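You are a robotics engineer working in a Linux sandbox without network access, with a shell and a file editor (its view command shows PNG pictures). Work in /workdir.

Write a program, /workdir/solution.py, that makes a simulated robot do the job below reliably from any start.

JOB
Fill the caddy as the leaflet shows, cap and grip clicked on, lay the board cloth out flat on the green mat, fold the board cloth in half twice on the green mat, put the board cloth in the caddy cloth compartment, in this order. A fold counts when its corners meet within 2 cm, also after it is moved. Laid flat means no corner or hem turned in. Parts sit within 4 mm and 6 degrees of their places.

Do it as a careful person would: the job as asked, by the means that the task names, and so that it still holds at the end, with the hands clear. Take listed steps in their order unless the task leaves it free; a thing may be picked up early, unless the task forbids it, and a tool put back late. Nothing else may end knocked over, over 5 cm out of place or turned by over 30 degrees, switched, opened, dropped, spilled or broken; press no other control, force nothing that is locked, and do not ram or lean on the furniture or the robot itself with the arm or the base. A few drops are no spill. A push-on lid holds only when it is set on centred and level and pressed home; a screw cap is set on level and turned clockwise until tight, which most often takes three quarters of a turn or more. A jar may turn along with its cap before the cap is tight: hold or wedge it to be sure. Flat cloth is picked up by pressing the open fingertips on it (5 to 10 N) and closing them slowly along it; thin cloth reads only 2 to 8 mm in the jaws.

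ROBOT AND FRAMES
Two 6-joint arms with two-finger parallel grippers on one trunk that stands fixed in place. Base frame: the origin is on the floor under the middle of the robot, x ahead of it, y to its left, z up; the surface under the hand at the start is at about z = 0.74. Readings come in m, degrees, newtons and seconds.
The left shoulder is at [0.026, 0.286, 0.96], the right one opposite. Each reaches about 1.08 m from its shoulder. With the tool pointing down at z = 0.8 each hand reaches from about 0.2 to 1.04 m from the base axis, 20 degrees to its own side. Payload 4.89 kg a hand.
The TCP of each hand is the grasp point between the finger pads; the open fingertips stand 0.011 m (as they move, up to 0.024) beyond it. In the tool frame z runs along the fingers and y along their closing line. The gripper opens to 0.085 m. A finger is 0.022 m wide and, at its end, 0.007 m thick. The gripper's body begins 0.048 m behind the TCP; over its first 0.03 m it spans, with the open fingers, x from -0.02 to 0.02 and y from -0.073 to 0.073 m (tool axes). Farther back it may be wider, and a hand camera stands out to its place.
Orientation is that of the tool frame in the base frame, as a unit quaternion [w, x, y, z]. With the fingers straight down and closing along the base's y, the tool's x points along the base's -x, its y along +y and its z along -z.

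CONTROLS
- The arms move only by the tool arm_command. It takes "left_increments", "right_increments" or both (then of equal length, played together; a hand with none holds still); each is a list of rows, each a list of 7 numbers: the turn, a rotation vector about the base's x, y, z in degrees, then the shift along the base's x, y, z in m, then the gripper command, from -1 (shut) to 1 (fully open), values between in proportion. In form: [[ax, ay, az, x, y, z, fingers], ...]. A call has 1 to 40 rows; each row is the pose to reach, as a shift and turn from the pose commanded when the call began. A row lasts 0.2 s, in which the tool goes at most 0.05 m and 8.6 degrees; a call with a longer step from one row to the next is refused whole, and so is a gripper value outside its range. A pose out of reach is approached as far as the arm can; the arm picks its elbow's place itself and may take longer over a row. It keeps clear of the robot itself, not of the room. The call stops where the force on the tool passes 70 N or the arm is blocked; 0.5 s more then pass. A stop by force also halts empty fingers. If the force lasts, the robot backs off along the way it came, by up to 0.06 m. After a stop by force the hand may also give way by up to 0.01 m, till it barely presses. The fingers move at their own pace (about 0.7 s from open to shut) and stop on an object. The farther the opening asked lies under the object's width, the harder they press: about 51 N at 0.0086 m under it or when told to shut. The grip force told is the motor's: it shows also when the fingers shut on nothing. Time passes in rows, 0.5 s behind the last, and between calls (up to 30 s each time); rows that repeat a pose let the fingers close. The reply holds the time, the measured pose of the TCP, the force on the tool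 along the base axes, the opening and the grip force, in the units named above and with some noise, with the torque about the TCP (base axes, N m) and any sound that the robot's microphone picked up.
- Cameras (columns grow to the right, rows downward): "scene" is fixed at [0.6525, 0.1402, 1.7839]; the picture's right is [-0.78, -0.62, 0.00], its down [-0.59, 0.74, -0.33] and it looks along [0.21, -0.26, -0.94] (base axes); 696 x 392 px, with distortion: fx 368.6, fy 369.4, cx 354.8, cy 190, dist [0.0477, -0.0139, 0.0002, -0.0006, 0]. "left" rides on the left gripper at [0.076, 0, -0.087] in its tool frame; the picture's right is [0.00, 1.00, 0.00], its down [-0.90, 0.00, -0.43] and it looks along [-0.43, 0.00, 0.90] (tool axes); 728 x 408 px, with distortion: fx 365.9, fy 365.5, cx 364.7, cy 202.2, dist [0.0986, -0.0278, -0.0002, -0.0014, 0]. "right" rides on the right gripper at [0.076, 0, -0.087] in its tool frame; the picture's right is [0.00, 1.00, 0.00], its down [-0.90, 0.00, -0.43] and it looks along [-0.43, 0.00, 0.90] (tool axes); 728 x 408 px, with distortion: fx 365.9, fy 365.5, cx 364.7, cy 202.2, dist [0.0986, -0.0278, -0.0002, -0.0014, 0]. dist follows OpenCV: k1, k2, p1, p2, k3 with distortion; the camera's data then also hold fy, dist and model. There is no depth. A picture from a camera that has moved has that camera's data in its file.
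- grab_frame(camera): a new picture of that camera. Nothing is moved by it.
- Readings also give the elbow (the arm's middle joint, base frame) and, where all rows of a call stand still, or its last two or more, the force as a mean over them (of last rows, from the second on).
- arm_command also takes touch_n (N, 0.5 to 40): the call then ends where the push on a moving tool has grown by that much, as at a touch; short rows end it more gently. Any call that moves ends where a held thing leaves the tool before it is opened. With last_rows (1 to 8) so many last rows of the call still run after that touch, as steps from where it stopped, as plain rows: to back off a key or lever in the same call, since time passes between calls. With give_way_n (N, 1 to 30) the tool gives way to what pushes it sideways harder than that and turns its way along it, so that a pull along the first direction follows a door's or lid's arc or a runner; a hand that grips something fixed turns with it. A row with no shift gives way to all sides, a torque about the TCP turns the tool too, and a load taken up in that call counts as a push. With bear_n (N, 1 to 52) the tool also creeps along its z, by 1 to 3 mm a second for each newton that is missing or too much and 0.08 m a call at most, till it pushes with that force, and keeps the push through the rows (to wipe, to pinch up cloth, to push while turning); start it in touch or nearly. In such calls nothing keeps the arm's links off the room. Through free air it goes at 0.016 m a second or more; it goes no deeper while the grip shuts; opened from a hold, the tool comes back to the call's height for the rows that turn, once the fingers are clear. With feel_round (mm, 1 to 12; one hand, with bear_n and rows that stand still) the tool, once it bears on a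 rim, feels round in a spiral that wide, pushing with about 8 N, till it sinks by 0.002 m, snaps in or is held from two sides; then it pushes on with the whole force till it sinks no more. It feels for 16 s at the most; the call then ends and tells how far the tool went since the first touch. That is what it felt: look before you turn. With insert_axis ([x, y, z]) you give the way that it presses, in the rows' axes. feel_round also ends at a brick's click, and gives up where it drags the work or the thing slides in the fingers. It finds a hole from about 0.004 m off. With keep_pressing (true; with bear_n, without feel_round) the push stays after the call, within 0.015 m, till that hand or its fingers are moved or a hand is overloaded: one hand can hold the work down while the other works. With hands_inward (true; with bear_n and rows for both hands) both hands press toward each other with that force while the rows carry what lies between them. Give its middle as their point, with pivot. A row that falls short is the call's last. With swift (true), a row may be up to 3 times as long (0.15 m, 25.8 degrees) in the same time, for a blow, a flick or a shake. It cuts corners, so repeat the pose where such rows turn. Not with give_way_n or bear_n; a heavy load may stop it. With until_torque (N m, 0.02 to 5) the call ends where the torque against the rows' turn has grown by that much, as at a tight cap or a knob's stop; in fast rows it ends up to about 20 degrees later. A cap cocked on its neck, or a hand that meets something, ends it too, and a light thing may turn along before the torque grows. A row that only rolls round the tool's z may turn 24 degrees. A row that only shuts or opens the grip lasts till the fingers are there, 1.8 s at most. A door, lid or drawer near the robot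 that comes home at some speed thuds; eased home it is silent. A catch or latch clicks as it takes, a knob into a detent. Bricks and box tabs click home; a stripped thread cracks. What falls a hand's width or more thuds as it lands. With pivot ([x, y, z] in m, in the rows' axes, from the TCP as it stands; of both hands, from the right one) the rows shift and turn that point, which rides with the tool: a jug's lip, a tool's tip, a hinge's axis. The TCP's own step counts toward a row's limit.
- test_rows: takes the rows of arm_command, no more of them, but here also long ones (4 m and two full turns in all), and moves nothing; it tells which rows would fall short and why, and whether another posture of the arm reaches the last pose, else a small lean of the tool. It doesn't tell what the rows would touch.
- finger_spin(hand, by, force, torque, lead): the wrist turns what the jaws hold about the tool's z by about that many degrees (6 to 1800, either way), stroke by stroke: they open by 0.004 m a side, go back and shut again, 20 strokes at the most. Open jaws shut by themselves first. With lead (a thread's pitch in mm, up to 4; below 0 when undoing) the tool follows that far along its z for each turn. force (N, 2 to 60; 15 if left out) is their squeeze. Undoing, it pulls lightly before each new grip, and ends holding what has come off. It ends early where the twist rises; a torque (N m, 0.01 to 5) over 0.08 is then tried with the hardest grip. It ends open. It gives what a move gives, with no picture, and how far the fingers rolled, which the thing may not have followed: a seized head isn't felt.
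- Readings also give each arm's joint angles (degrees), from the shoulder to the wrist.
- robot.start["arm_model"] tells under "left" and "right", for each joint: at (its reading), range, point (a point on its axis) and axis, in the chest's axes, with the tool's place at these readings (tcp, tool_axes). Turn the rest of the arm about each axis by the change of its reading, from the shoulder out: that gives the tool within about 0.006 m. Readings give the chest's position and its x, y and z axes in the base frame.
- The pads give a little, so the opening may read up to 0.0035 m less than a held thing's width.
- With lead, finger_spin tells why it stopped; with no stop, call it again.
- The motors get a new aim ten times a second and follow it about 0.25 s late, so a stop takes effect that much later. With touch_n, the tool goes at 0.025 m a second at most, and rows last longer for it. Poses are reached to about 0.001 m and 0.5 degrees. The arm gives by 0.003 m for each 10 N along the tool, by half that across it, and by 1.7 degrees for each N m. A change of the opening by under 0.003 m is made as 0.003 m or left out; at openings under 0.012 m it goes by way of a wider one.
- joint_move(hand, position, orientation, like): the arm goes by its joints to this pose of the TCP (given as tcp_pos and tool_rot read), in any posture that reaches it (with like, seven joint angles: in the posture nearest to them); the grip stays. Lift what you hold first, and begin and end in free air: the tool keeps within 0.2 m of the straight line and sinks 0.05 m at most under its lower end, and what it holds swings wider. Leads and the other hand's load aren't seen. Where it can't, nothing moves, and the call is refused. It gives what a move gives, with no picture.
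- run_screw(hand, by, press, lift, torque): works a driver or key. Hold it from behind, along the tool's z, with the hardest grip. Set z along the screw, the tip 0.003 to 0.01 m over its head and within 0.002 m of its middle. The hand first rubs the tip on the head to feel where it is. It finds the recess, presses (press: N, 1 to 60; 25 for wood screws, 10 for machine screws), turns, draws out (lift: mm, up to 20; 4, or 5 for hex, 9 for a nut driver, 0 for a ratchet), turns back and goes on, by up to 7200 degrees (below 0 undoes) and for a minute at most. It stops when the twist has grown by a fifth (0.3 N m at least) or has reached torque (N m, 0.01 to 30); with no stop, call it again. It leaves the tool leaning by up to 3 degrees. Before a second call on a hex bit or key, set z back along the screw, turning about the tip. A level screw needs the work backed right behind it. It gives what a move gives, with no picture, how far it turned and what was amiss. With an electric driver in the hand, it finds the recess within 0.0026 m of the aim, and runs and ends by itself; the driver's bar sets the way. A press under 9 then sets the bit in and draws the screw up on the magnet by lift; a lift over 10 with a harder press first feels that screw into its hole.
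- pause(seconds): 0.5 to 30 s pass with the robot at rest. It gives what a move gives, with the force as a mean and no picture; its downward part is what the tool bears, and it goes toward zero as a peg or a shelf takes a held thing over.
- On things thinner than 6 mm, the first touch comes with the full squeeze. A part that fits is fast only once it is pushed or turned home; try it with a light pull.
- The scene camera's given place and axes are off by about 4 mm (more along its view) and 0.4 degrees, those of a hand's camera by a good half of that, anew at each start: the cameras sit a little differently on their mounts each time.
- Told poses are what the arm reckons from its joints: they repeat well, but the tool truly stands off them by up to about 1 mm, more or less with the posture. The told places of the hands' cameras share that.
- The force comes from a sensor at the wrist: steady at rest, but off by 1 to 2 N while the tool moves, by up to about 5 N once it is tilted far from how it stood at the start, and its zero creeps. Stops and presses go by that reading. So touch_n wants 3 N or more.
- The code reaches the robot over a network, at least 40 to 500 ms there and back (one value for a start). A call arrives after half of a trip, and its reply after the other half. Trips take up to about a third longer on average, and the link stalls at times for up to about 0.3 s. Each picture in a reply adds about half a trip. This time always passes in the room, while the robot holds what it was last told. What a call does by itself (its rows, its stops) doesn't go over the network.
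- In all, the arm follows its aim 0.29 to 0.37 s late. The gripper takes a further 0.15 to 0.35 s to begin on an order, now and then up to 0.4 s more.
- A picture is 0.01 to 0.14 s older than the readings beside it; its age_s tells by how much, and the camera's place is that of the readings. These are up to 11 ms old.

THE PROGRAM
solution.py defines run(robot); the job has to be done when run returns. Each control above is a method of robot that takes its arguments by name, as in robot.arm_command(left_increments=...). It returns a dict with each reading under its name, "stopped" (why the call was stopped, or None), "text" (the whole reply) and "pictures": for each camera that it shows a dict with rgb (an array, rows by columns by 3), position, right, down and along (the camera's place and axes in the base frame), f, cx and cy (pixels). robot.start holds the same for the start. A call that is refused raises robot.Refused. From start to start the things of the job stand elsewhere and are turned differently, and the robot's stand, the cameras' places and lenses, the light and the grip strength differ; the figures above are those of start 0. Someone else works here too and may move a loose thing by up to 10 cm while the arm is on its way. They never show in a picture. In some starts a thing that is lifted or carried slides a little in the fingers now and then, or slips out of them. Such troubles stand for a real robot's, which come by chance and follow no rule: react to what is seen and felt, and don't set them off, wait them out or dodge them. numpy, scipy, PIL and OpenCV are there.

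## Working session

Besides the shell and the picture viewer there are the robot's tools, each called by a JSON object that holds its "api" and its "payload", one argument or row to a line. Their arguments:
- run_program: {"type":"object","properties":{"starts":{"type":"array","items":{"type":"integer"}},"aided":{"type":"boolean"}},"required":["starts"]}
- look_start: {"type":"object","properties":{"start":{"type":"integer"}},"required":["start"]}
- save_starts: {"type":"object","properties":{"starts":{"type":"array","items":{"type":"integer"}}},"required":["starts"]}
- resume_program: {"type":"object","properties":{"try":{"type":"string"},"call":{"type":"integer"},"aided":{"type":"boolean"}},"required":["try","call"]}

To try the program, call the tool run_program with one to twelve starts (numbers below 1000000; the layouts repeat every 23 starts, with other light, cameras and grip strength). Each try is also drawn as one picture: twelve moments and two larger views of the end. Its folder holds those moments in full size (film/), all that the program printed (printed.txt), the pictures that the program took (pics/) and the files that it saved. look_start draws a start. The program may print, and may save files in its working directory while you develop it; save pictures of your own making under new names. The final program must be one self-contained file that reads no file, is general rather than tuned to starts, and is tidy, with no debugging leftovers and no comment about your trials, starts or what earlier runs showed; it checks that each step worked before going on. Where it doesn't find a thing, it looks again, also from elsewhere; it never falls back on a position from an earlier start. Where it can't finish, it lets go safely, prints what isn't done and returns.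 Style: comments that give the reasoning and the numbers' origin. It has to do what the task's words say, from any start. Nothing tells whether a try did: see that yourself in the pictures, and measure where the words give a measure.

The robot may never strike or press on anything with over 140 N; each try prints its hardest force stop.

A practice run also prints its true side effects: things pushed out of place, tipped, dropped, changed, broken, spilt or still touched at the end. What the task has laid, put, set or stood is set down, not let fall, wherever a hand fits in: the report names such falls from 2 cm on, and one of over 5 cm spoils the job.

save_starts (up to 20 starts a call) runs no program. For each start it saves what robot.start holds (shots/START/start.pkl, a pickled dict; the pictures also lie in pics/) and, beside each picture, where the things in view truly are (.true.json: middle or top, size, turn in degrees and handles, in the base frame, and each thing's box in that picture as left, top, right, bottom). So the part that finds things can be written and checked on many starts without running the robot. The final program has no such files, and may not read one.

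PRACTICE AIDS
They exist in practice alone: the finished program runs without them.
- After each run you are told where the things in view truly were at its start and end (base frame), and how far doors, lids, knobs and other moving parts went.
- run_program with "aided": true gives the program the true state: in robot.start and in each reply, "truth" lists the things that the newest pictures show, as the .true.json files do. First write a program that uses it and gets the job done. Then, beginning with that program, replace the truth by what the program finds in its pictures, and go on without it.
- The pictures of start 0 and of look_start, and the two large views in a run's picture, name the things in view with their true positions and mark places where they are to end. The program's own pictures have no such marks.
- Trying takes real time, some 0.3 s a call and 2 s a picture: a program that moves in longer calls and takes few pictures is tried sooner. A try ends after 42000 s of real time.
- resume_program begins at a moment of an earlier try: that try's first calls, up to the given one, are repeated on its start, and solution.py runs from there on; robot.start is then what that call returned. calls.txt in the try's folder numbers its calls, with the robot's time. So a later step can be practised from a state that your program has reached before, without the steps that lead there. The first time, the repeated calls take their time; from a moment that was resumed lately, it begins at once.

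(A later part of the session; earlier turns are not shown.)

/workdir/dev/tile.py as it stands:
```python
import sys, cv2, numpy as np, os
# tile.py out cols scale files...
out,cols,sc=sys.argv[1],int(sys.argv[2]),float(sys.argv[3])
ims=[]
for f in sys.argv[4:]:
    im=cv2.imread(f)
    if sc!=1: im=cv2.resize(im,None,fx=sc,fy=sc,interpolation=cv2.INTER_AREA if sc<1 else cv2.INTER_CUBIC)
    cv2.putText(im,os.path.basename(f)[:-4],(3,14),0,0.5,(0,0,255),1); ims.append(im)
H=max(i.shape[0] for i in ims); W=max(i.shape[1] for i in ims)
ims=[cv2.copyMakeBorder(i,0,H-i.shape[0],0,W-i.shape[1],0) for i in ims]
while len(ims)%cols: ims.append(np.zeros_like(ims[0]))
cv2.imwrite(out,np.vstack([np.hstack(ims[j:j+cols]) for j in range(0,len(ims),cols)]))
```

View /workdir/dev/a.png

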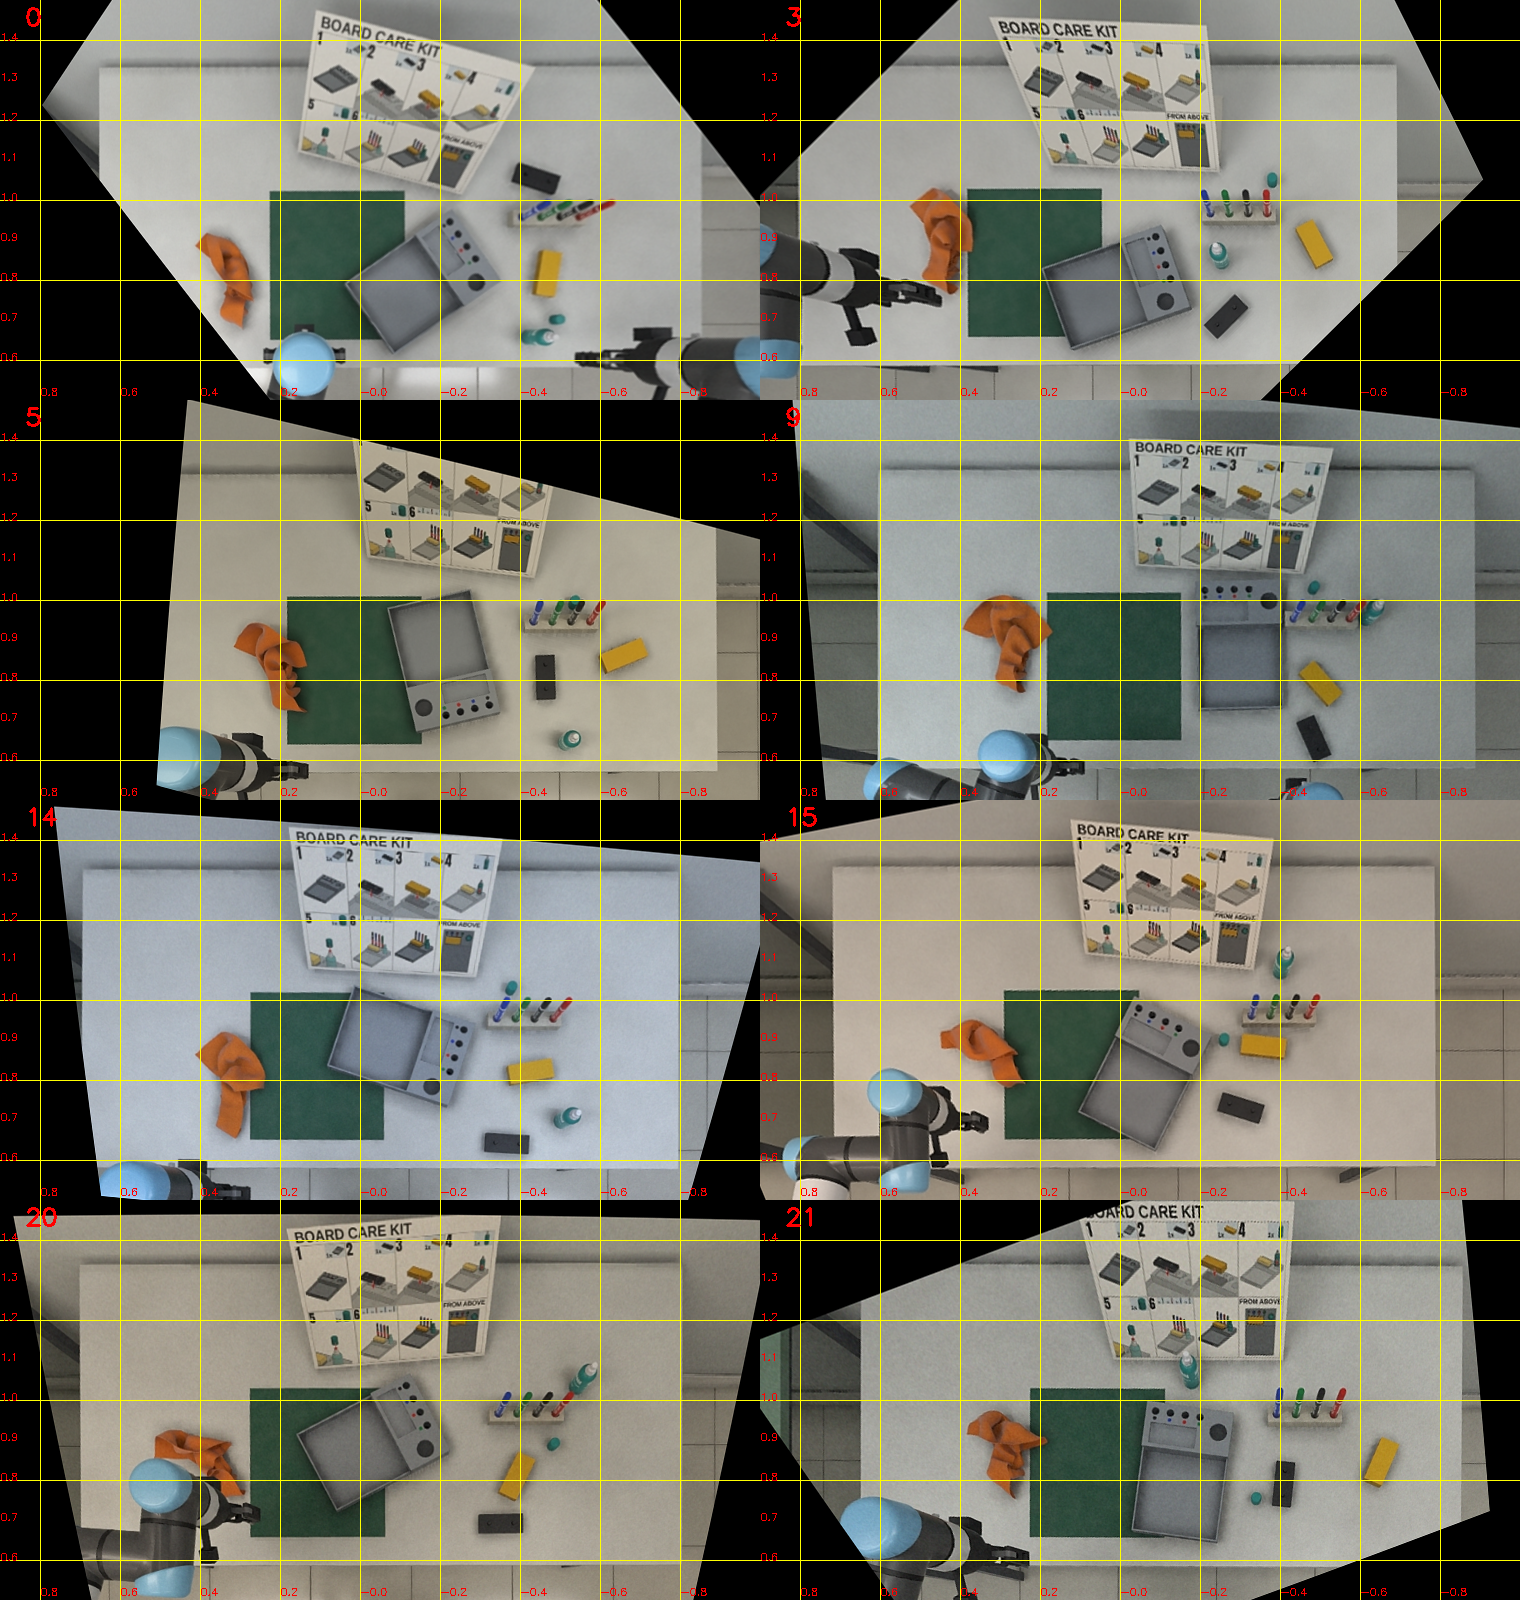

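```bash
cd /workdir; cat > dev/core.py <<'E'
import numpy as np, cv2, pickle, json, time
from scipy.spatial.transform import Rotation
np.set_printoptions(precision=4,suppress=True,linewidth=150)
UP = np.array([0., 0., 1.])
DOWN = np.diag([-1., 1., -1.])
BASE = {'left': np.array([0.06, 0.42, 0.96]), 'right': np.array([0.06, -0.42, 0.96])}
SIDE = {'left': -1, 'right': 1}
def unit(v):
    v = np.asarray(v, float); return v / np.maximum(np.linalg.norm(v, axis=-1, keepdims=True), 1e-12)
def turn(rv): return Rotation.from_rotvec(rv, degrees=True).as_matrix()
def turn_of(R): return Rotation.from_matrix(R).as_rotvec(degrees=True)
def rz(a): return turn([0, 0, a])
def tool(spin=0., pitch=0., roll=0.):
    return rz(spin) @ turn([0, -pitch, 0]) @ turn([roll, 0, 0]) @ DOWN
def at(xy, z): return np.array([xy[0], xy[1], z], float)
def bearing(v): return np.degrees(np.arctan2(v[1], v[0]))
def heading(a): return np.array([np.cos(np.radians(a)), np.sin(np.radians(a))])
def wrap(a, period=360): return (a + period / 2) % period - period / 2
def wrist(hand, p, z):
    w = p - 0.242 * z; d = w - BASE[hand]
    h = np.arctan2(d[..., 1], d[..., 0]) - SIDE[hand] * np.arcsin(0.134 / np.hypot(d[..., 0], d[..., 1]))
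    n = np.stack([-np.sin(h), np.cos(h), 0 * h], -1)
    return w, n, unit(np.cross(z, n))
def posture(hand, p, R):
    z = R[..., 2]; w, n, u = wrist(hand, p, z)
    d = w - 0.1 * u - BASE[hand] - SIDE[hand] * 0.134 * n
    stretch = np.linalg.norm(d, axis=-1)
    roll = np.degrees(np.arctan2((np.cross(-u, R[..., 0]) * -z).sum(-1), (-u * R[..., 0]).sum(-1)))
    return stretch, roll
def rolled(hand, p, z, roll):
    u = wrist(hand, p, z)[2]; x = turn(-z * roll) @ -u
    return np.stack([x, np.cross(z, x), z], -1)
def tip(gap): return 0.0245 - 0.0568 + np.sqrt(0.057 ** 2 - (gap / 2 - 0.005) ** 2)
def project(p, X):
    d = np.asarray(X, float) - p['position']; z = d @ p['along']; x = d @ p['right'] / z; y = d @ p['down'] / z
    k1, k2, p1, p2, k3 = p['dist']; r2 = x * x + y * y; k = 1 + r2 * (k1 + r2 * (k2 + r2 * k3))
    xd = x * k + 2 * p1 * x * y + p2 * (r2 + 2 * x * x); yd = y * k + p1 * (r2 + 2 * y * y) + 2 * p2 * x * y
    uv = np.stack([p['f'] * xd + p['cx'], p['fy'] * yd + p['cy']], -1)
    return np.where(((z <= 0) | (r2 > 2.2))[..., None], -1e4, uv)
def top(p, z, x0, x1, y0, y1, res):
    xs = np.arange(x1, x0, -res); ys = np.arange(y1, y0, -res)
    X = np.stack([*np.meshgrid(xs, ys, indexing='ij'), np.full((len(xs), len(ys)), z)], -1)
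    uv = project(p, X).astype(np.float32)
    return cv2.remap(p['rgb'], uv[..., 0], uv[..., 1], cv2.INTER_CUBIC)
CAM = np.array([0.076, 0, -0.087]); ALONG = np.array([-0.43, 0, 0.903])
class Bot:
    def __init__(s, robot):
        s.r = robot; s.last = robot.start; s.P = {}; s.truth = robot.start.get('truth')
        s.gap = {h: (lambda g: 0 if g < 0.012 else g)(robot.start[h + '_finger_gap']) for h in BASE}
    def pos(s, h): return np.array(s.last[h + '_tcp_pos'])
    def rot(s, h): w, x, y, z = s.last[h + '_tool_rot']; return Rotation.from_quat([x, y, z, w]).as_matrix()
    def opening(s, h): return s.last[h + '_finger_gap']
    def force(s, h): return np.array(s.last.get(h + '_mean force', s.last[h + '_force']))
    def send(s, poses, gaps=None, **kw):
        """poses: hand -> list of (p, R)"""
        n = len(next(iter(poses.values()))); k = 0
        while k < n:
            rows = {}
            for h, path in poses.items():
                p0, R0 = s.pos(h), s.rot(h); rows[h] = []
                for j, (p, R) in enumerate(path[k:k + 40]):
                    rv = turn_of(R @ R0.T)
                    if np.linalg.norm(rv) > 165: break
                    g = gaps[h][k + j] if gaps and h in gaps else s.gap[h]
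                    rows[h].append([*map(float, rv), *map(float, p - p0), float(np.clip(g / 0.0425 - 1, -1, 1))])
            m = min(map(len, rows.values()))
            s.last = s.r.arm_command(**{h + '_increments': r[:m] for h, r in rows.items()}, **kw); k += m
            for l in s.last['text'].split('\n'):
                if 'reach' in l or 'sound' in l or 'heard' in l or 'stopped' in l or 'click' in l or 'went' in l: print('   !', s.last['time'], l[:250])
            if s.last['stopped']: break
        if gaps:
            for h in gaps: s.gap[h] = gaps[h][-1]
        return s.last
    def go(s, step=0.045, hold=0, ease=False, **kw):
        """left=/right=: pose or list of poses (same number); pose = (p,R)"""
        way = {h: kw.pop(h) for h in BASE if h in kw}
        way = {h: [w] if isinstance(w, tuple) else list(w) for h, w in way.items()}
        poses = {h: [] for h in way}; cur = {h: (s.pos(h), s.rot(h)) for h in way}
        for i in range(len(next(iter(way.values())))):
            seg = {h: (cur[h], (np.array(way[h][i][0], float), cur[h][1] if way[h][i][1] is None else way[h][i][1])) for h in way}
            n = 1
            for h, (a, b) in seg.items():
                dr = abs(posture(h, *b)[1] - posture(h, *a)[1]); dz = np.degrees(np.arccos(np.clip(a[1][:, 2] @ b[1][:, 2], -1, 1)))
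                n = max(n, np.linalg.norm(b[0] - a[0]) / step, (dr + dz) / 7.5 + np.linalg.norm(b[0] - a[0]) * 15)
            n = int(np.ceil(n * (1.5 if ease else 1)))
            for h, (a, b) in seg.items():
                r0, r1 = posture(h, *a)[1], posture(h, *b)[1]
                for t in np.arange(1, n + 1) / n:
                    if ease: t = t * t * (3 - 2 * t)
                    p = a[0] + t * (b[0] - a[0]); z = unit(a[1][:, 2] + t * (b[1][:, 2] - a[1][:, 2]))
                    poses[h].append((p, rolled(h, p, z, r0 + t * (r1 - r0))))
                cur[h] = b
        for h in poses: poses[h] += [poses[h][-1]] * hold
        return s.send(poses, **kw)
    def grip(s, n=1, hold=0, **kw):
        g = {h: kw.pop(h) for h in BASE if h in kw}
        return s.send({h: [(s.pos(h), s.rot(h))] * (n + hold) for h in g}, {h: list(np.linspace(s.gap[h], g[h], n + 1)[1:]) + [g[h]] * hold for h in g}, **kw)
    def grab(s, c, name=None):
        r = s.r.grab_frame(camera=c); p = r['pictures'][c]; s.truth = r.get('truth')
        if name:
            name = '%02d_%s' % (len(s.P), name); s.P[name] = dict(p, truth=s.truth, state={k: v for k, v in s.last.items() if k.startswith(('left', 'right', 'time'))})
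            cv2.imwrite('v_' + name + '.png', p['rgb'][:, :, ::-1]); pickle.dump(s.P[name], open('v_' + name + '.pkl', 'wb'))
        return p
    def thing(s, name): return [t for t in s.truth if t['name'] == name][0]
    def view(s, h, target, dist, spin=0, pitch=-25.5):
        R = tool(spin, pitch); return np.array(target) - dist * (R @ ALONG) - R @ CAM, R
E
cat > dev/e3.py <<'E'
def lean_for(h, p, spin, lim=0.808):
    best=None
    for sp in (spin, spin+180):
        for pitch in sorted(range(-45,46,5),key=abs):
            R=tool(sp,pitch); st,roll=posture(h,p,R)
            if st<lim and abs(roll)<170:
                c=abs(pitch)+abs(roll)*0.05
                if best is None or c<best[0]: best=(c,R)
                break
    return best[1] if best else None
def pinch(b, pts, gap=0.04):
    # pts: hand -> (xy, spin)
    Rs={h:lean_for(h,at(q,0.79),sp) for h,(q,sp) in pts.items()}
    for h in pts: b.gap[h]=gap
    tcp=lambda h,z: at(pts[h][0],z)-tip(gap)*Rs[h][:,2]
    b.go(**{h:[(tcp(h,0.86),Rs[h]),(tcp(h,0.77),Rs[h])] for h in pts})
    for h in pts:
        b.go(**{h:(tcp(h,0.735),Rs[h])},touch_n=5)
        r=b.grip(**{h:0},n=4,hold=2,bear_n=7)
        print('pinched',h,b.pos(h),b.opening(h),b.force(h),r['time'])
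def run(robot):
    b=Bot(robot); t0=time.time()
    y0=b.thing('green mat')['top'][1]
    cl=b.thing('board cloth'); c=np.array(cl['centre']); C=np.array(cl['own_corners'])
    b.go(right=([0.5,-0.45,1.05],tool()), left=b.view('left',c,0.33,0,-10),hold=1)
    b.grab('left','top')
    k=np.argmax(np.linalg.norm((C-c)[:,:2],axis=1)-3*(C[:,2]-0.74)); d=unit((c-C[k])[:2]); print('corner',k,C[k])
    q=C[k,:2]+0.018*d
    pinch(b,{'left':(q,bearing(d))})
    b.grab('left','pinch')
    b.go(left=[(b.pos('left')+[0,0,0.1],None),([0.72,y0+0.2,1.22],tool())],step=0.035,hold=3)
    print('gap',b.opening('left'))
    b.go(right=[([0.6,y0-0.3,1.05],tool(60,20)),([0.72,y0-0.1,1.0],tool(90,60))],hold=1)
    for sp in (0,60,120):
        b.go(left=([0.72,y0+0.2,1.22],tool(sp)),hold=4)
        b.grab('right','hang%d'%sp); print(sp,b.thing('board cloth')['own_corners'])
    b.go(right=[([0.6,y0-0.3,1.05],tool(60,20)),([0.5,-0.45,1.05],tool())])
    b.go(left=[([0.72,y0+0.2,1.22],tool()),([0.78,y0+0.07,1.21],tool()),([0.78,y0+0.1,1.12],tool()),([0.78,y0+0.45,0.80],tool()),([0.78,y0+0.52,0.775],tool())],step=0.03,hold=1)
    b.grip(left=0.05)
    b.go(left=[(b.pos('left')+[0,0,0.1],None),b.view('left',[0.78,y0+0.3,0.75],0.38,0,-10)],hold=1)
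    b.grab('left','laid'); print(b.thing('board cloth'))
    print('real',time.time()-t0)
E
cat dev/core.py dev/e3.py > solution.py
```

```text
(no output)
```

{"api": "run_program", "payload": {
  "starts": [9,7,4,17],
  "aided": true
}}

```text
start 9: the program crashed; ended at 55 s after 17 calls; force stops 0; side effects: care cloth is still touched; picture: runs/006_start9/film.png
truly, at the start (base frame, m): kit caddy middle [0.881, -0.304, 0.758], turned -89.0 degrees; kit pen middle [0.945, -0.528, 0.812], turned -90.0 degrees; kit pen middle [0.945, -0.436, 0.812], turned -90.0 degrees; kit pen middle [0.945, -0.574, 0.812], turned -90.0 degrees; kit pen middle [0.945, -0.482, 0.812], turned -90.0 degrees; cleaner bottle middle [0.956, -0.623, 0.798], turned 35.0 degrees; eraser pad middle [0.653, -0.49, 0.751], turned -156.0 degrees; spray cap middle [1.027, -0.49, 0.755], turned 69.0 degrees; eraser grip middle [0.789, -0.506, 0.751], turned -138.0 degrees; board cloth middle [0.882, 0.263, 0.758], its own corners [[0.772, 0.229, 0.742], [0.879, 0.228, 0.741], [0.927, 0.386, 0.745], [0.921, 0.161, 0.743]], 30% lying open; green mat top [0.835, 0.008, 0.742], turned -90.0 degrees; caddy cloth compartment top [0.829, -0.305, 0.744], turned -89.0 degrees
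truly, at the end (base frame, m): kit caddy middle [0.881, -0.304, 0.758], turned -89.0 degrees; kit pen middle [0.945, -0.528, 0.812], turned -90.0 degrees; kit pen middle [0.945, -0.436, 0.812], turned -90.0 degrees; kit pen middle [0.945, -0.574, 0.812], turned -90.0 degrees; kit pen middle [0.945, -0.482, 0.812], turned -90.0 degrees; cleaner bottle middle [0.956, -0.623, 0.798], turned 35.0 degrees; eraser pad middle [0.653, -0.49, 0.751], turned -156.0 degrees; spray cap middle [1.027, -0.49, 0.755], turned 69.0 degrees; eraser grip middle [0.789, -0.506, 0.751], turned -138.0 degrees; board cloth middle [0.737, 0.103, 1.011], its own corners [[0.784, 0.052, 0.831], [0.759, 0.156, 0.951], [0.78, 0.108, 1.17], [0.749, 0.139, 0.929]], 12% lying open; green mat top [0.835, 0.008, 0.742], turned -90.0 degrees; caddy cloth compartment top [0.829, -0.305, 0.744], turned -89.0 degrees
corner 2 [0.927 0.386 0.745]
   ! 10.6 stopped in row 1 (left hand): the force on the tool changed by as much as was asked; the commanded pose now lies on the row's line, as far along as the tool got
pinched left [0.9211 0.3692 0.7648] 0.002 [-0.23  0.58  6.61] 18.4
gap 0.002
0 [[0.728, 0.174, 0.838], [0.705, 0.262, 0.962], [0.735, 0.204, 1.178], [0.715, 0.235, 0.941]]
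60 [[0.75, 0.207, 0.837], [0.659, 0.218, 0.961], [0.731, 0.22, 1.178], [0.689, 0.216, 0.94]]
120 [[0.733, 0.233, 0.837], [0.682, 0.158, 0.961], [0.714, 0.224, 1.178], [0.697, 0.183, 0.939]]
   ! 54.2 left hand out of reach, approached as far as the arm can: row 21 (row 21: joint 3 at its end (1 is at the shoulder); short by 0.011 m and 0.0 degrees)
Traceback (most recent call last):
  File "solution.py", line 144, in run
    b.go(left=[([0.72,y0+0.2,1.22],tool()),([0.78,y0+0.07,1.21],tool()),([0.78,y0+0.1,1.12],tool()),([0.78,y0+0.45,0.80],tool()),([0.78,y0+0.52,0.775],tool())],step=0.03,hold=1)
    ~~~~^^^^^^^^^^^^^^^^^^^^^^^^^^^^^^^^^^^^^^^^^^^^^^^^^^^^^^^^^^^^^^^^^^^^^^^^^^^^^^^^^^^^^^^^^^^^^^^^^^^^^^^^^^^^^^^^^^^^^^^^^^^^^^^^^^^^^^^^^^^^^^^^^^^^^^^^^^^^^^^^^^^^^^^^^
  File "solution.py", line 94, in go
    return s.send(poses, **kw)
           ~~~~~~^^^^^^^^^^^^^
  File "solution.py", line 67, in send
    s.last = s.r.arm_command(**{h + '_increments': r[:m] for h, r in rows.items()}, **kw); k += m
             ~~~~~~~~~~~~~~~^^^^^^^^^^^^^^^^^^^^^^^^^^^^^^^^^^^^^^^^^^^^^^^^^^^^^^^^^^^^^
Refused: row 1 steps farther than a row can; nothing moved

start 7: the program ran to its end; ended at 62 s after 20 calls; force stops 0; side effects: none; picture: runs/006_start7/film.png
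truly, at the start (base frame, m): kit caddy middle [0.852, -0.168, 0.758], turned 89.0 degrees; kit pen middle [0.945, -0.428, 0.812], turned -90.0 degrees; kit pen middle [0.945, -0.336, 0.812], turned -90.0 degrees; kit pen middle [0.945, -0.474, 0.812], turned -90.0 degrees; kit pen middle [0.945, -0.382, 0.812], turned -90.0 degrees; cleaner bottle middle [0.76, -0.556, 0.798], turned 147.0 degrees; eraser pad middle [0.667, -0.383, 0.751], turned -44.0 degrees; spray cap middle [0.872, -0.501, 0.755], turned 79.0 degrees; eraser grip middle [0.817, -0.414, 0.751], turned -89.0 degrees; board cloth middle [0.788, 0.344, 0.759], its own corners [[0.676, 0.307, 0.741], [0.779, 0.323, 0.741], [0.885, 0.449, 0.741], [0.791, 0.267, 0.744]], 26% lying open; green mat top [0.835, 0.108, 0.742], turned -90.0 degrees; caddy cloth compartment top [0.904, -0.169, 0.744], turned 89.0 degrees
truly, at the end (base frame, m): kit caddy middle [0.852, -0.168, 0.758], turned 89.0 degrees; kit pen middle [0.945, -0.428, 0.812], turned -90.0 degrees; kit pen middle [0.945, -0.336, 0.812], turned -90.0 degrees; kit pen middle [0.945, -0.474, 0.812], turned -90.0 degrees; kit pen middle [0.945, -0.382, 0.812], turned -90.0 degrees; cleaner bottle middle [0.76, -0.556, 0.798], turned 147.0 degrees; eraser pad middle [0.667, -0.383, 0.751], turned -44.0 degrees; spray cap middle [0.872, -0.501, 0.755], turned 79.0 degrees; eraser grip middle [0.817, -0.414, 0.751], turned -89.0 degrees; board cloth middle [0.789, 0.347, 0.758], its own corners [[0.676, 0.307, 0.741], [0.779, 0.323, 0.741], [0.874, 0.456, 0.741], [0.797, 0.267, 0.745]], 27% lying open; green mat top [0.835, 0.108, 0.742], turned -90.0 degrees; caddy cloth compartment top [0.904, -0.169, 0.744], turned 89.0 degrees
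corner 2 [0.885 0.449 0.741]
   ! 9.2 stopped in row 1 (left hand): the force on the tool changed by as much as was asked; the commanded pose now lies on the row's line, as far along as the tool got
pinched left [0.8731 0.4355 0.7655] 0.0004 [-0.13  0.15  6.66] 16.8
gap 0.0004
0 [[0.676, 0.307, 0.741], [0.779, 0.323, 0.741], [0.874, 0.456, 0.741], [0.797, 0.267, 0.745]]
60 [[0.676, 0.307, 0.741], [0.779, 0.323, 0.741], [0.874, 0.456, 0.741], [0.797, 0.267, 0.745]]
120 [[0.676, 0.307, 0.741], [0.779, 0.323, 0.741], [0.874, 0.456, 0.741], [0.797, 0.267, 0.745]]
{'name': 'board cloth', 'centre': [0.789, 0.347, 0.758], 'corners': [[0.874, 0.456, 0.741], [0.67, 0.313, 0.753], [0.797, 0.267, 0.745], [0.921, 0.383, 0.772]], 'top_z': 0.792, 'own_corners': [[0.676, 0.307, 0.741], [0.779, 0.323, 0.741], [0.874, 0.456, 0.741], [0.797, 0.267, 0.745]], 'lies_open': 0.27}
real 61.842926025390625

start 4: the program ran to its end; ended at 59 s after 20 calls; force stops 0; side effects: none; picture: runs/006_start4/film.png
truly, at the start (base frame, m): kit caddy middle [0.798, -0.118, 0.759], turned -111.0 degrees; kit pen middle [0.945, -0.428, 0.812], turned -90.0 degrees; kit pen middle [0.945, -0.336, 0.812], turned -90.0 degrees; kit pen middle [0.945, -0.474, 0.812], turned -90.0 degrees; kit pen middle [0.945, -0.382, 0.812], turned -90.0 degrees; cleaner bottle middle [0.866, -0.329, 0.798], turned -16.0 degrees; eraser pad middle [0.85, -0.508, 0.751], turned -65.0 degrees; spray cap middle [1.013, -0.329, 0.755], turned 27.0 degrees; eraser grip middle [0.757, -0.37, 0.751], turned -161.0 degrees; board cloth middle [0.825, 0.334, 0.761], its own corners [[0.769, 0.238, 0.744], [0.814, 0.323, 0.741], [0.835, 0.477, 0.741], [0.817, 0.282, 0.787]], 20% lying open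; green mat top [0.835, 0.108, 0.742], turned -90.0 degrees; caddy cloth compartment top [0.75, -0.1, 0.746], turned -111.0 degrees
truly, at the end (base frame, m): kit caddy middle [0.798, -0.118, 0.759], turned -111.0 degrees; kit pen middle [0.945, -0.428, 0.812], turned -90.0 degrees; kit pen middle [0.945, -0.336, 0.812], turned -90.0 degrees; kit pen middle [0.945, -0.474, 0.812], turned -90.0 degrees; kit pen middle [0.945, -0.382, 0.812], turned -90.0 degrees; cleaner bottle middle [0.866, -0.329, 0.798], turned -16.0 degrees; eraser pad middle [0.85, -0.508, 0.751], turned -65.0 degrees; spray cap middle [1.013, -0.329, 0.755], turned 27.0 degrees; eraser grip middle [0.757, -0.37, 0.751], turned -161.0 degrees; board cloth middle [0.823, 0.337, 0.761], its own corners [[0.771, 0.239, 0.743], [0.813, 0.324, 0.741], [0.828, 0.48, 0.741], [0.82, 0.284, 0.787]], 20% lying open; green mat top [0.835, 0.108, 0.742], turned -90.0 degrees; caddy cloth compartment top [0.75, -0.1, 0.746], turned -111.0 degrees
corner 2 [0.835 0.477 0.741]
   ! 9.1 stopped in row 1 (left hand): the force on the tool changed by as much as was asked; the commanded pose now lies on the row's line, as far along as the tool got
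pinched left [0.8345 0.4595 0.7658] 0.0 [-0.43 -0.03  6.7 ] 16.5
gap 0.0
0 [[0.771, 0.239, 0.743], [0.813, 0.324, 0.741], [0.828, 0.48, 0.741], [0.82, 0.284, 0.787]]
60 [[0.771, 0.239, 0.743], [0.813, 0.324, 0.741], [0.828, 0.48, 0.741], [0.82, 0.284, 0.787]]
120 [[0.771, 0.239, 0.743], [0.813, 0.324, 0.741], [0.828, 0.48, 0.741], [0.82, 0.284, 0.787]]
{'name': 'board cloth', 'centre': [0.823, 0.337, 0.761], 'corners': [[0.828, 0.48, 0.741], [0.743, 0.291, 0.768], [0.771, 0.239, 0.743], [0.895, 0.45, 0.771]], 'top_z': 0.813, 'own_corners': [[0.771, 0.239, 0.743], [0.813, 0.324, 0.741], [0.828, 0.48, 0.741], [0.82, 0.284, 0.787]], 'lies_open': 0.2}
real 57.52105712890625

start 17: the program crashed; ended at 54 s after 17 calls; force stops 0; side effects: none; picture: runs/006_start17/film.png
truly, at the start (base frame, m): kit caddy middle [0.802, -0.192, 0.759], turned -113.0 degrees; kit pen middle [0.945, -0.478, 0.812], turned -90.0 degrees; kit pen middle [0.945, -0.386, 0.812], turned -90.0 degrees; kit pen middle [0.945, -0.524, 0.812], turned -90.0 degrees; kit pen middle [0.945, -0.432, 0.812], turned -90.0 degrees; cleaner bottle middle [0.94, -0.602, 0.798], turned -160.0 degrees; eraser pad middle [0.636, -0.46, 0.751], turned 87.0 degrees; spray cap middle [0.831, -0.431, 0.755], turned -4.0 degrees; eraser grip middle [0.78, -0.587, 0.751], turned 138.0 degrees; board cloth middle [0.86, 0.245, 0.763], its own corners [[0.778, 0.173, 0.745], [0.845, 0.239, 0.741], [0.872, 0.368, 0.742], [0.866, 0.179, 0.743]], 19% lying open; green mat top [0.835, 0.058, 0.742], turned -90.0 degrees; caddy cloth compartment top [0.755, -0.171, 0.745], turned -113.0 degrees
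truly, at the end (base frame, m): kit caddy middle [0.802, -0.192, 0.759], turned -113.0 degrees; kit pen middle [0.945, -0.478, 0.812], turned -90.0 degrees; kit pen middle [0.945, -0.386, 0.812], turned -90.0 degrees; kit pen middle [0.945, -0.524, 0.812], turned -90.0 degrees; kit pen middle [0.945, -0.432, 0.812], turned -90.0 degrees; cleaner bottle middle [0.94, -0.602, 0.798], turned -160.0 degrees; eraser pad middle [0.636, -0.46, 0.751], turned 87.0 degrees; spray cap middle [0.831, -0.431, 0.755], turned -4.0 degrees; eraser grip middle [0.78, -0.587, 0.751], turned 138.0 degrees; board cloth middle [0.857, 0.248, 0.761], its own corners [[0.778, 0.173, 0.745], [0.844, 0.239, 0.741], [0.855, 0.367, 0.741], [0.87, 0.179, 0.743]], 19% lying open; green mat top [0.835, 0.058, 0.742], turned -90.0 degrees; caddy cloth compartment top [0.755, -0.171, 0.745], turned -113.0 degrees
corner 2 [0.872 0.368 0.742]
   ! 9.3 stopped in row 1 (left hand): the force on the tool changed by as much as was asked; the commanded pose now lies on the row's line, as far along as the tool got
pinched left [0.8705 0.3502 0.766 ] 0.0 [ 0.66 -0.63  6.73] 21.2
gap 0.0
0 [[0.778, 0.173, 0.745], [0.844, 0.239, 0.741], [0.855, 0.367, 0.741], [0.87, 0.179, 0.743]]
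60 [[0.778, 0.173, 0.745], [0.844, 0.239, 0.741], [0.855, 0.367, 0.741], [0.87, 0.179, 0.743]]
120 [[0.778, 0.173, 0.745], [0.844, 0.239, 0.741], [0.855, 0.367, 0.741], [0.87, 0.179, 0.743]]
   ! 53.4 left hand out of reach, approached as far as the arm can: row 22 (row 22: joint 3 at its end (1 is at the shoulder); short by 0.016 m and 0.0 degrees)
Traceback (most recent call last):
  File "solution.py", line 144, in run
    b.go(left=[([0.72,y0+0.2,1.22],tool()),([0.78,y0+0.07,1.21],tool()),([0.78,y0+0.1,1.12],tool()),([0.78,y0+0.45,0.80],tool()),([0.78,y0+0.52,0.775],tool())],step=0.03,hold=1)
    ~~~~^^^^^^^^^^^^^^^^^^^^^^^^^^^^^^^^^^^^^^^^^^^^^^^^^^^^^^^^^^^^^^^^^^^^^^^^^^^^^^^^^^^^^^^^^^^^^^^^^^^^^^^^^^^^^^^^^^^^^^^^^^^^^^^^^^^^^^^^^^^^^^^^^^^^^^^^^^^^^^^^^^^^^^^^^
  File "solution.py", line 94, in go
    return s.send(poses, **kw)
           ~~~~~~^^^^^^^^^^^^^
  File "solution.py", line 67, in send
    s.last = s.r.arm_command(**{h + '_increments': r[:m] for h, r in rows.items()}, **kw); k += m
             ~~~~~~~~~~~~~~~^^^^^^^^^^^^^^^^^^^^^^^^^^^^^^^^^^^^^^^^^^^^^^^^^^^^^^^^^^^^^
Refused: row 1 steps farther than a row can; nothing moved
```

```bash
cd /workdir/runs; tail -2 006_start9/printed.txt; python3 ../dev/tile.py ../dev/a.png 3 0.7 006_start9/v_*.png 006_start7/v_0[01]*.png 006_start4/v_0[01]*.png 006_start17/v_0[01]*.png; ls -la --time-style=full-iso 006*/printed.txt
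```

```text
Refused: row 1 steps farther than a row can; nothing moved
-rw-r--r-- 1 agent agent 1943 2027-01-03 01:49:21.123105083 +0000 006_start17/printed.txt
-rw-r--r-- 1 agent agent  878 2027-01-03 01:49:01.286459962 +0000 006_start4/printed.txt
-rw-r--r-- 1 agent agent  895 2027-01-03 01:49:05.771246510 +0000 006_start7/printed.txt
-rw-r--r-- 1 agent agent 1948 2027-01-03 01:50:12.703107258 +0000 006_start9/printed.txt
```

View /workdir/dev/a.png

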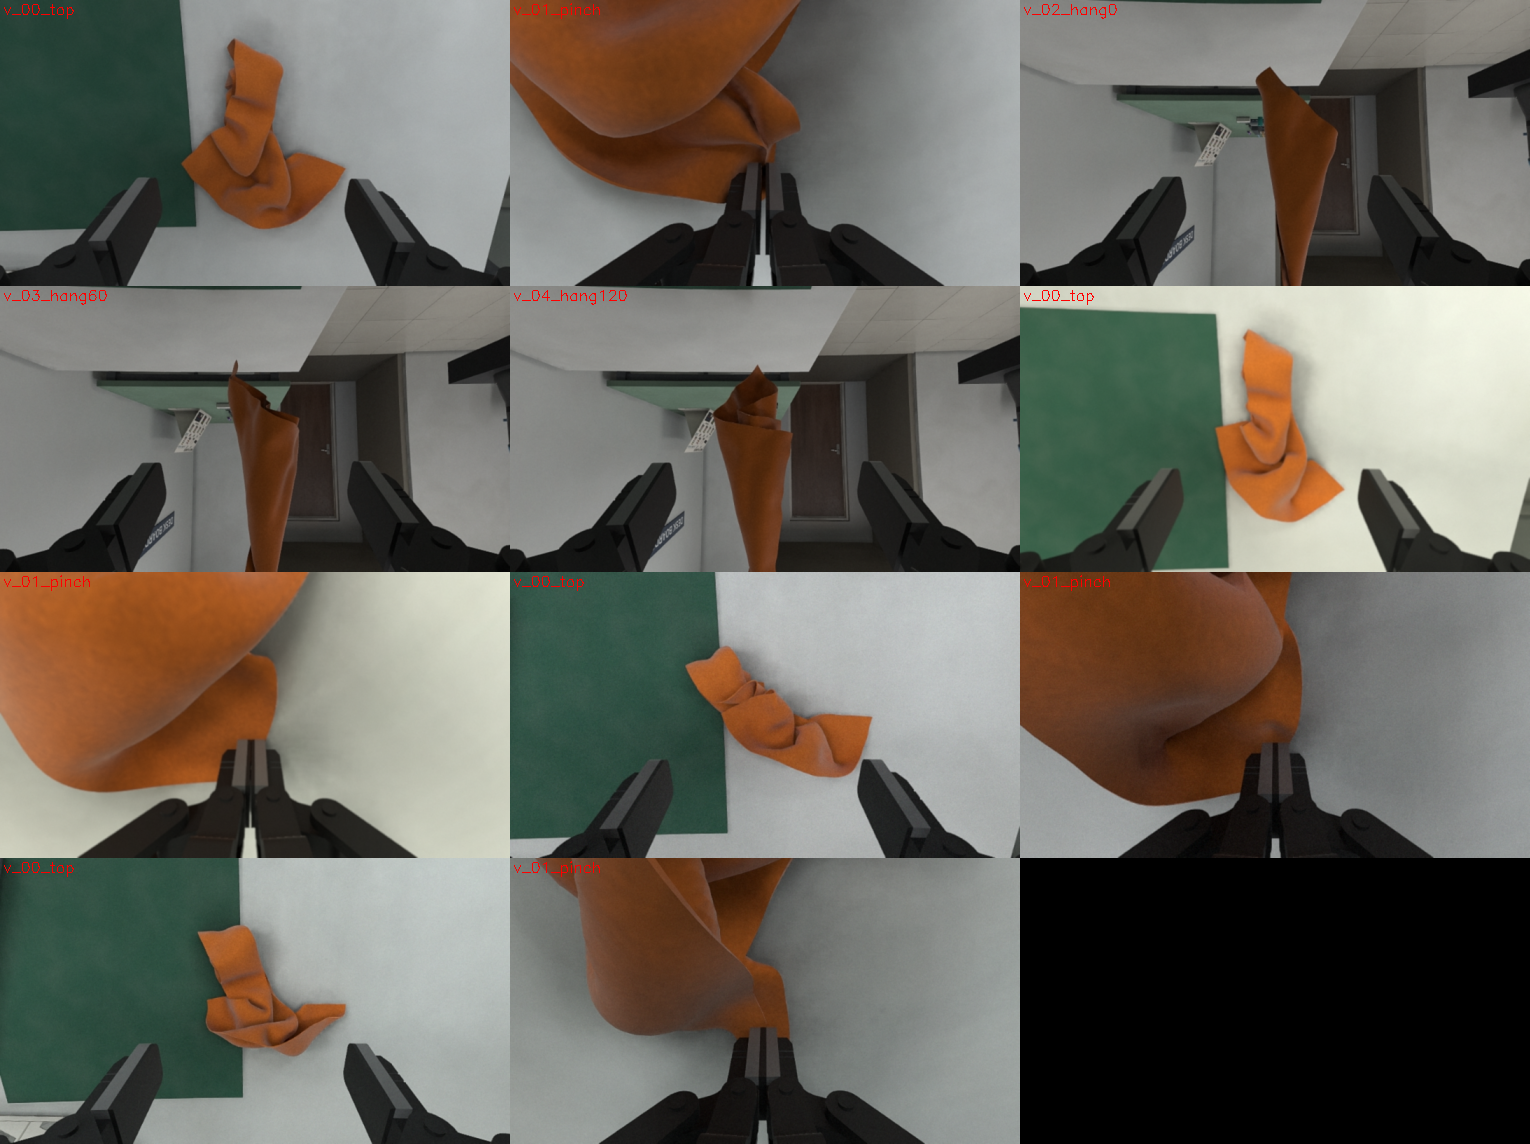

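```bash
cd /workdir; cat > dev/cl.py <<'E'
def lean_for(h, p, spin, lim=0.808):
    best=None
    for sp in (spin, spin+180):
        for pitch in sorted(range(-45,46,5),key=abs):
            R=tool(sp,pitch); st,roll=posture(h,p,R)
            if st<lim and abs(roll)<170:
                c=abs(pitch)+abs(roll)*0.05
                if best is None or c<best[0]: best=(c,R)
                break
    return best[1] if best else None
def pinch(b, pts, gap=0.05, Rs=None, n=3, bear=7, high=0.86):
    # pts: hand -> (xy, spin)
    Rs=Rs or {h:lean_for(h,at(q,0.79),sp) for h,(q,sp) in pts.items()}
    for h in pts: b.gap[h]=gap
    tcp=lambda h,z: at(pts[h][0],z)-tip(gap)*Rs[h][:,2]
    b.go(**{h:[(tcp(h,high),Rs[h]),(tcp(h,0.76),Rs[h])] for h in pts})
    for h in pts:
        b.go(**{h:(tcp(h,0.735),Rs[h])},touch_n=4)
        r=b.grip(**{h:0},n=n,hold=2,bear_n=bear,insert_axis=[0,0,-1])
        print('pinched',h,b.pos(h),'pitch',np.degrees(np.arccos(-Rs[h][2,2])).round(),b.opening(h),b.force(h),r['time'])
    return all(b.opening(h)>0.001 for h in pts)
def cloth(b,cam='scene',name=None):
    b.grab(cam,name); cl=b.thing('board cloth'); C=np.array(cl['own_corners'])
    print('  cloth',name,C.tolist(),cl['lies_open'],cl['top_z'],'sides',np.linalg.norm(C-np.roll(C,1,0),axis=1).round(3))
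    return np.array(cl['centre']),C
E
python3 - <<'E'
s=open('/workdir/dev/core.py').read()
s=s.replace("if s.last['stopped']: break","if s.last['stopped'] or 'out of reach' in s.last['text']: break")
s=s.replace("if 'reach' in l or","if 'force on the tool changed' in l: continue\n                if 'reach' in l or")
open('/workdir/dev/core.py','w').write(s)
E
cat > dev/e4.py <<'E'
def run(robot):
    b=Bot(robot); t0=time.time()
    y0=b.thing('green mat')['top'][1]
    cl=b.thing('board cloth'); c=np.array(cl['centre']); C=np.array(cl['own_corners'])
    b.go(right=([0.5,-0.45,1.05],tool()), left=b.view('left',c,0.33,0,-10),hold=1)
    k=np.argmax(np.linalg.norm((C-c)[:,:2],axis=1)-3*(C[:,2]-0.74)); d=unit((c-C[k])[:2]); print('corner',k,C[k])
    for depth in (0.03,0.04,0.05):
        if pinch(b,{'left':(C[k,:2]+depth*d,bearing(d))}): break
        b.go(left=(b.pos('left')+[0,0,0.05],None)); b.grip(left=0.05); c,C=cloth(b,'left')
    b.grab('left','pinch')
    b.go(left=[(b.pos('left')+[0,0,0.1],None),([0.70,y0+0.15,1.2],tool())],step=0.035,hold=3)
    cloth(b,'left','hang')
    b.go(left=[([0.72,y0+0.1,1.12],tool()),([0.75,y0+0.36,0.80],tool()),([0.75,y0+0.45,0.772],tool())],step=0.03,hold=1)
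    b.grip(left=0.05)
    b.go(left=[(b.pos('left')+[0,0,0.1],None),b.view('left',[0.75,y0+0.28,0.75],0.35,0,-10)],hold=1)
    c,C=cloth(b,'left','laid')
    print('real',time.time()-t0)
E
cat dev/core.py dev/cl.py dev/e4.py > solution.py
```

```text
(no output)
```

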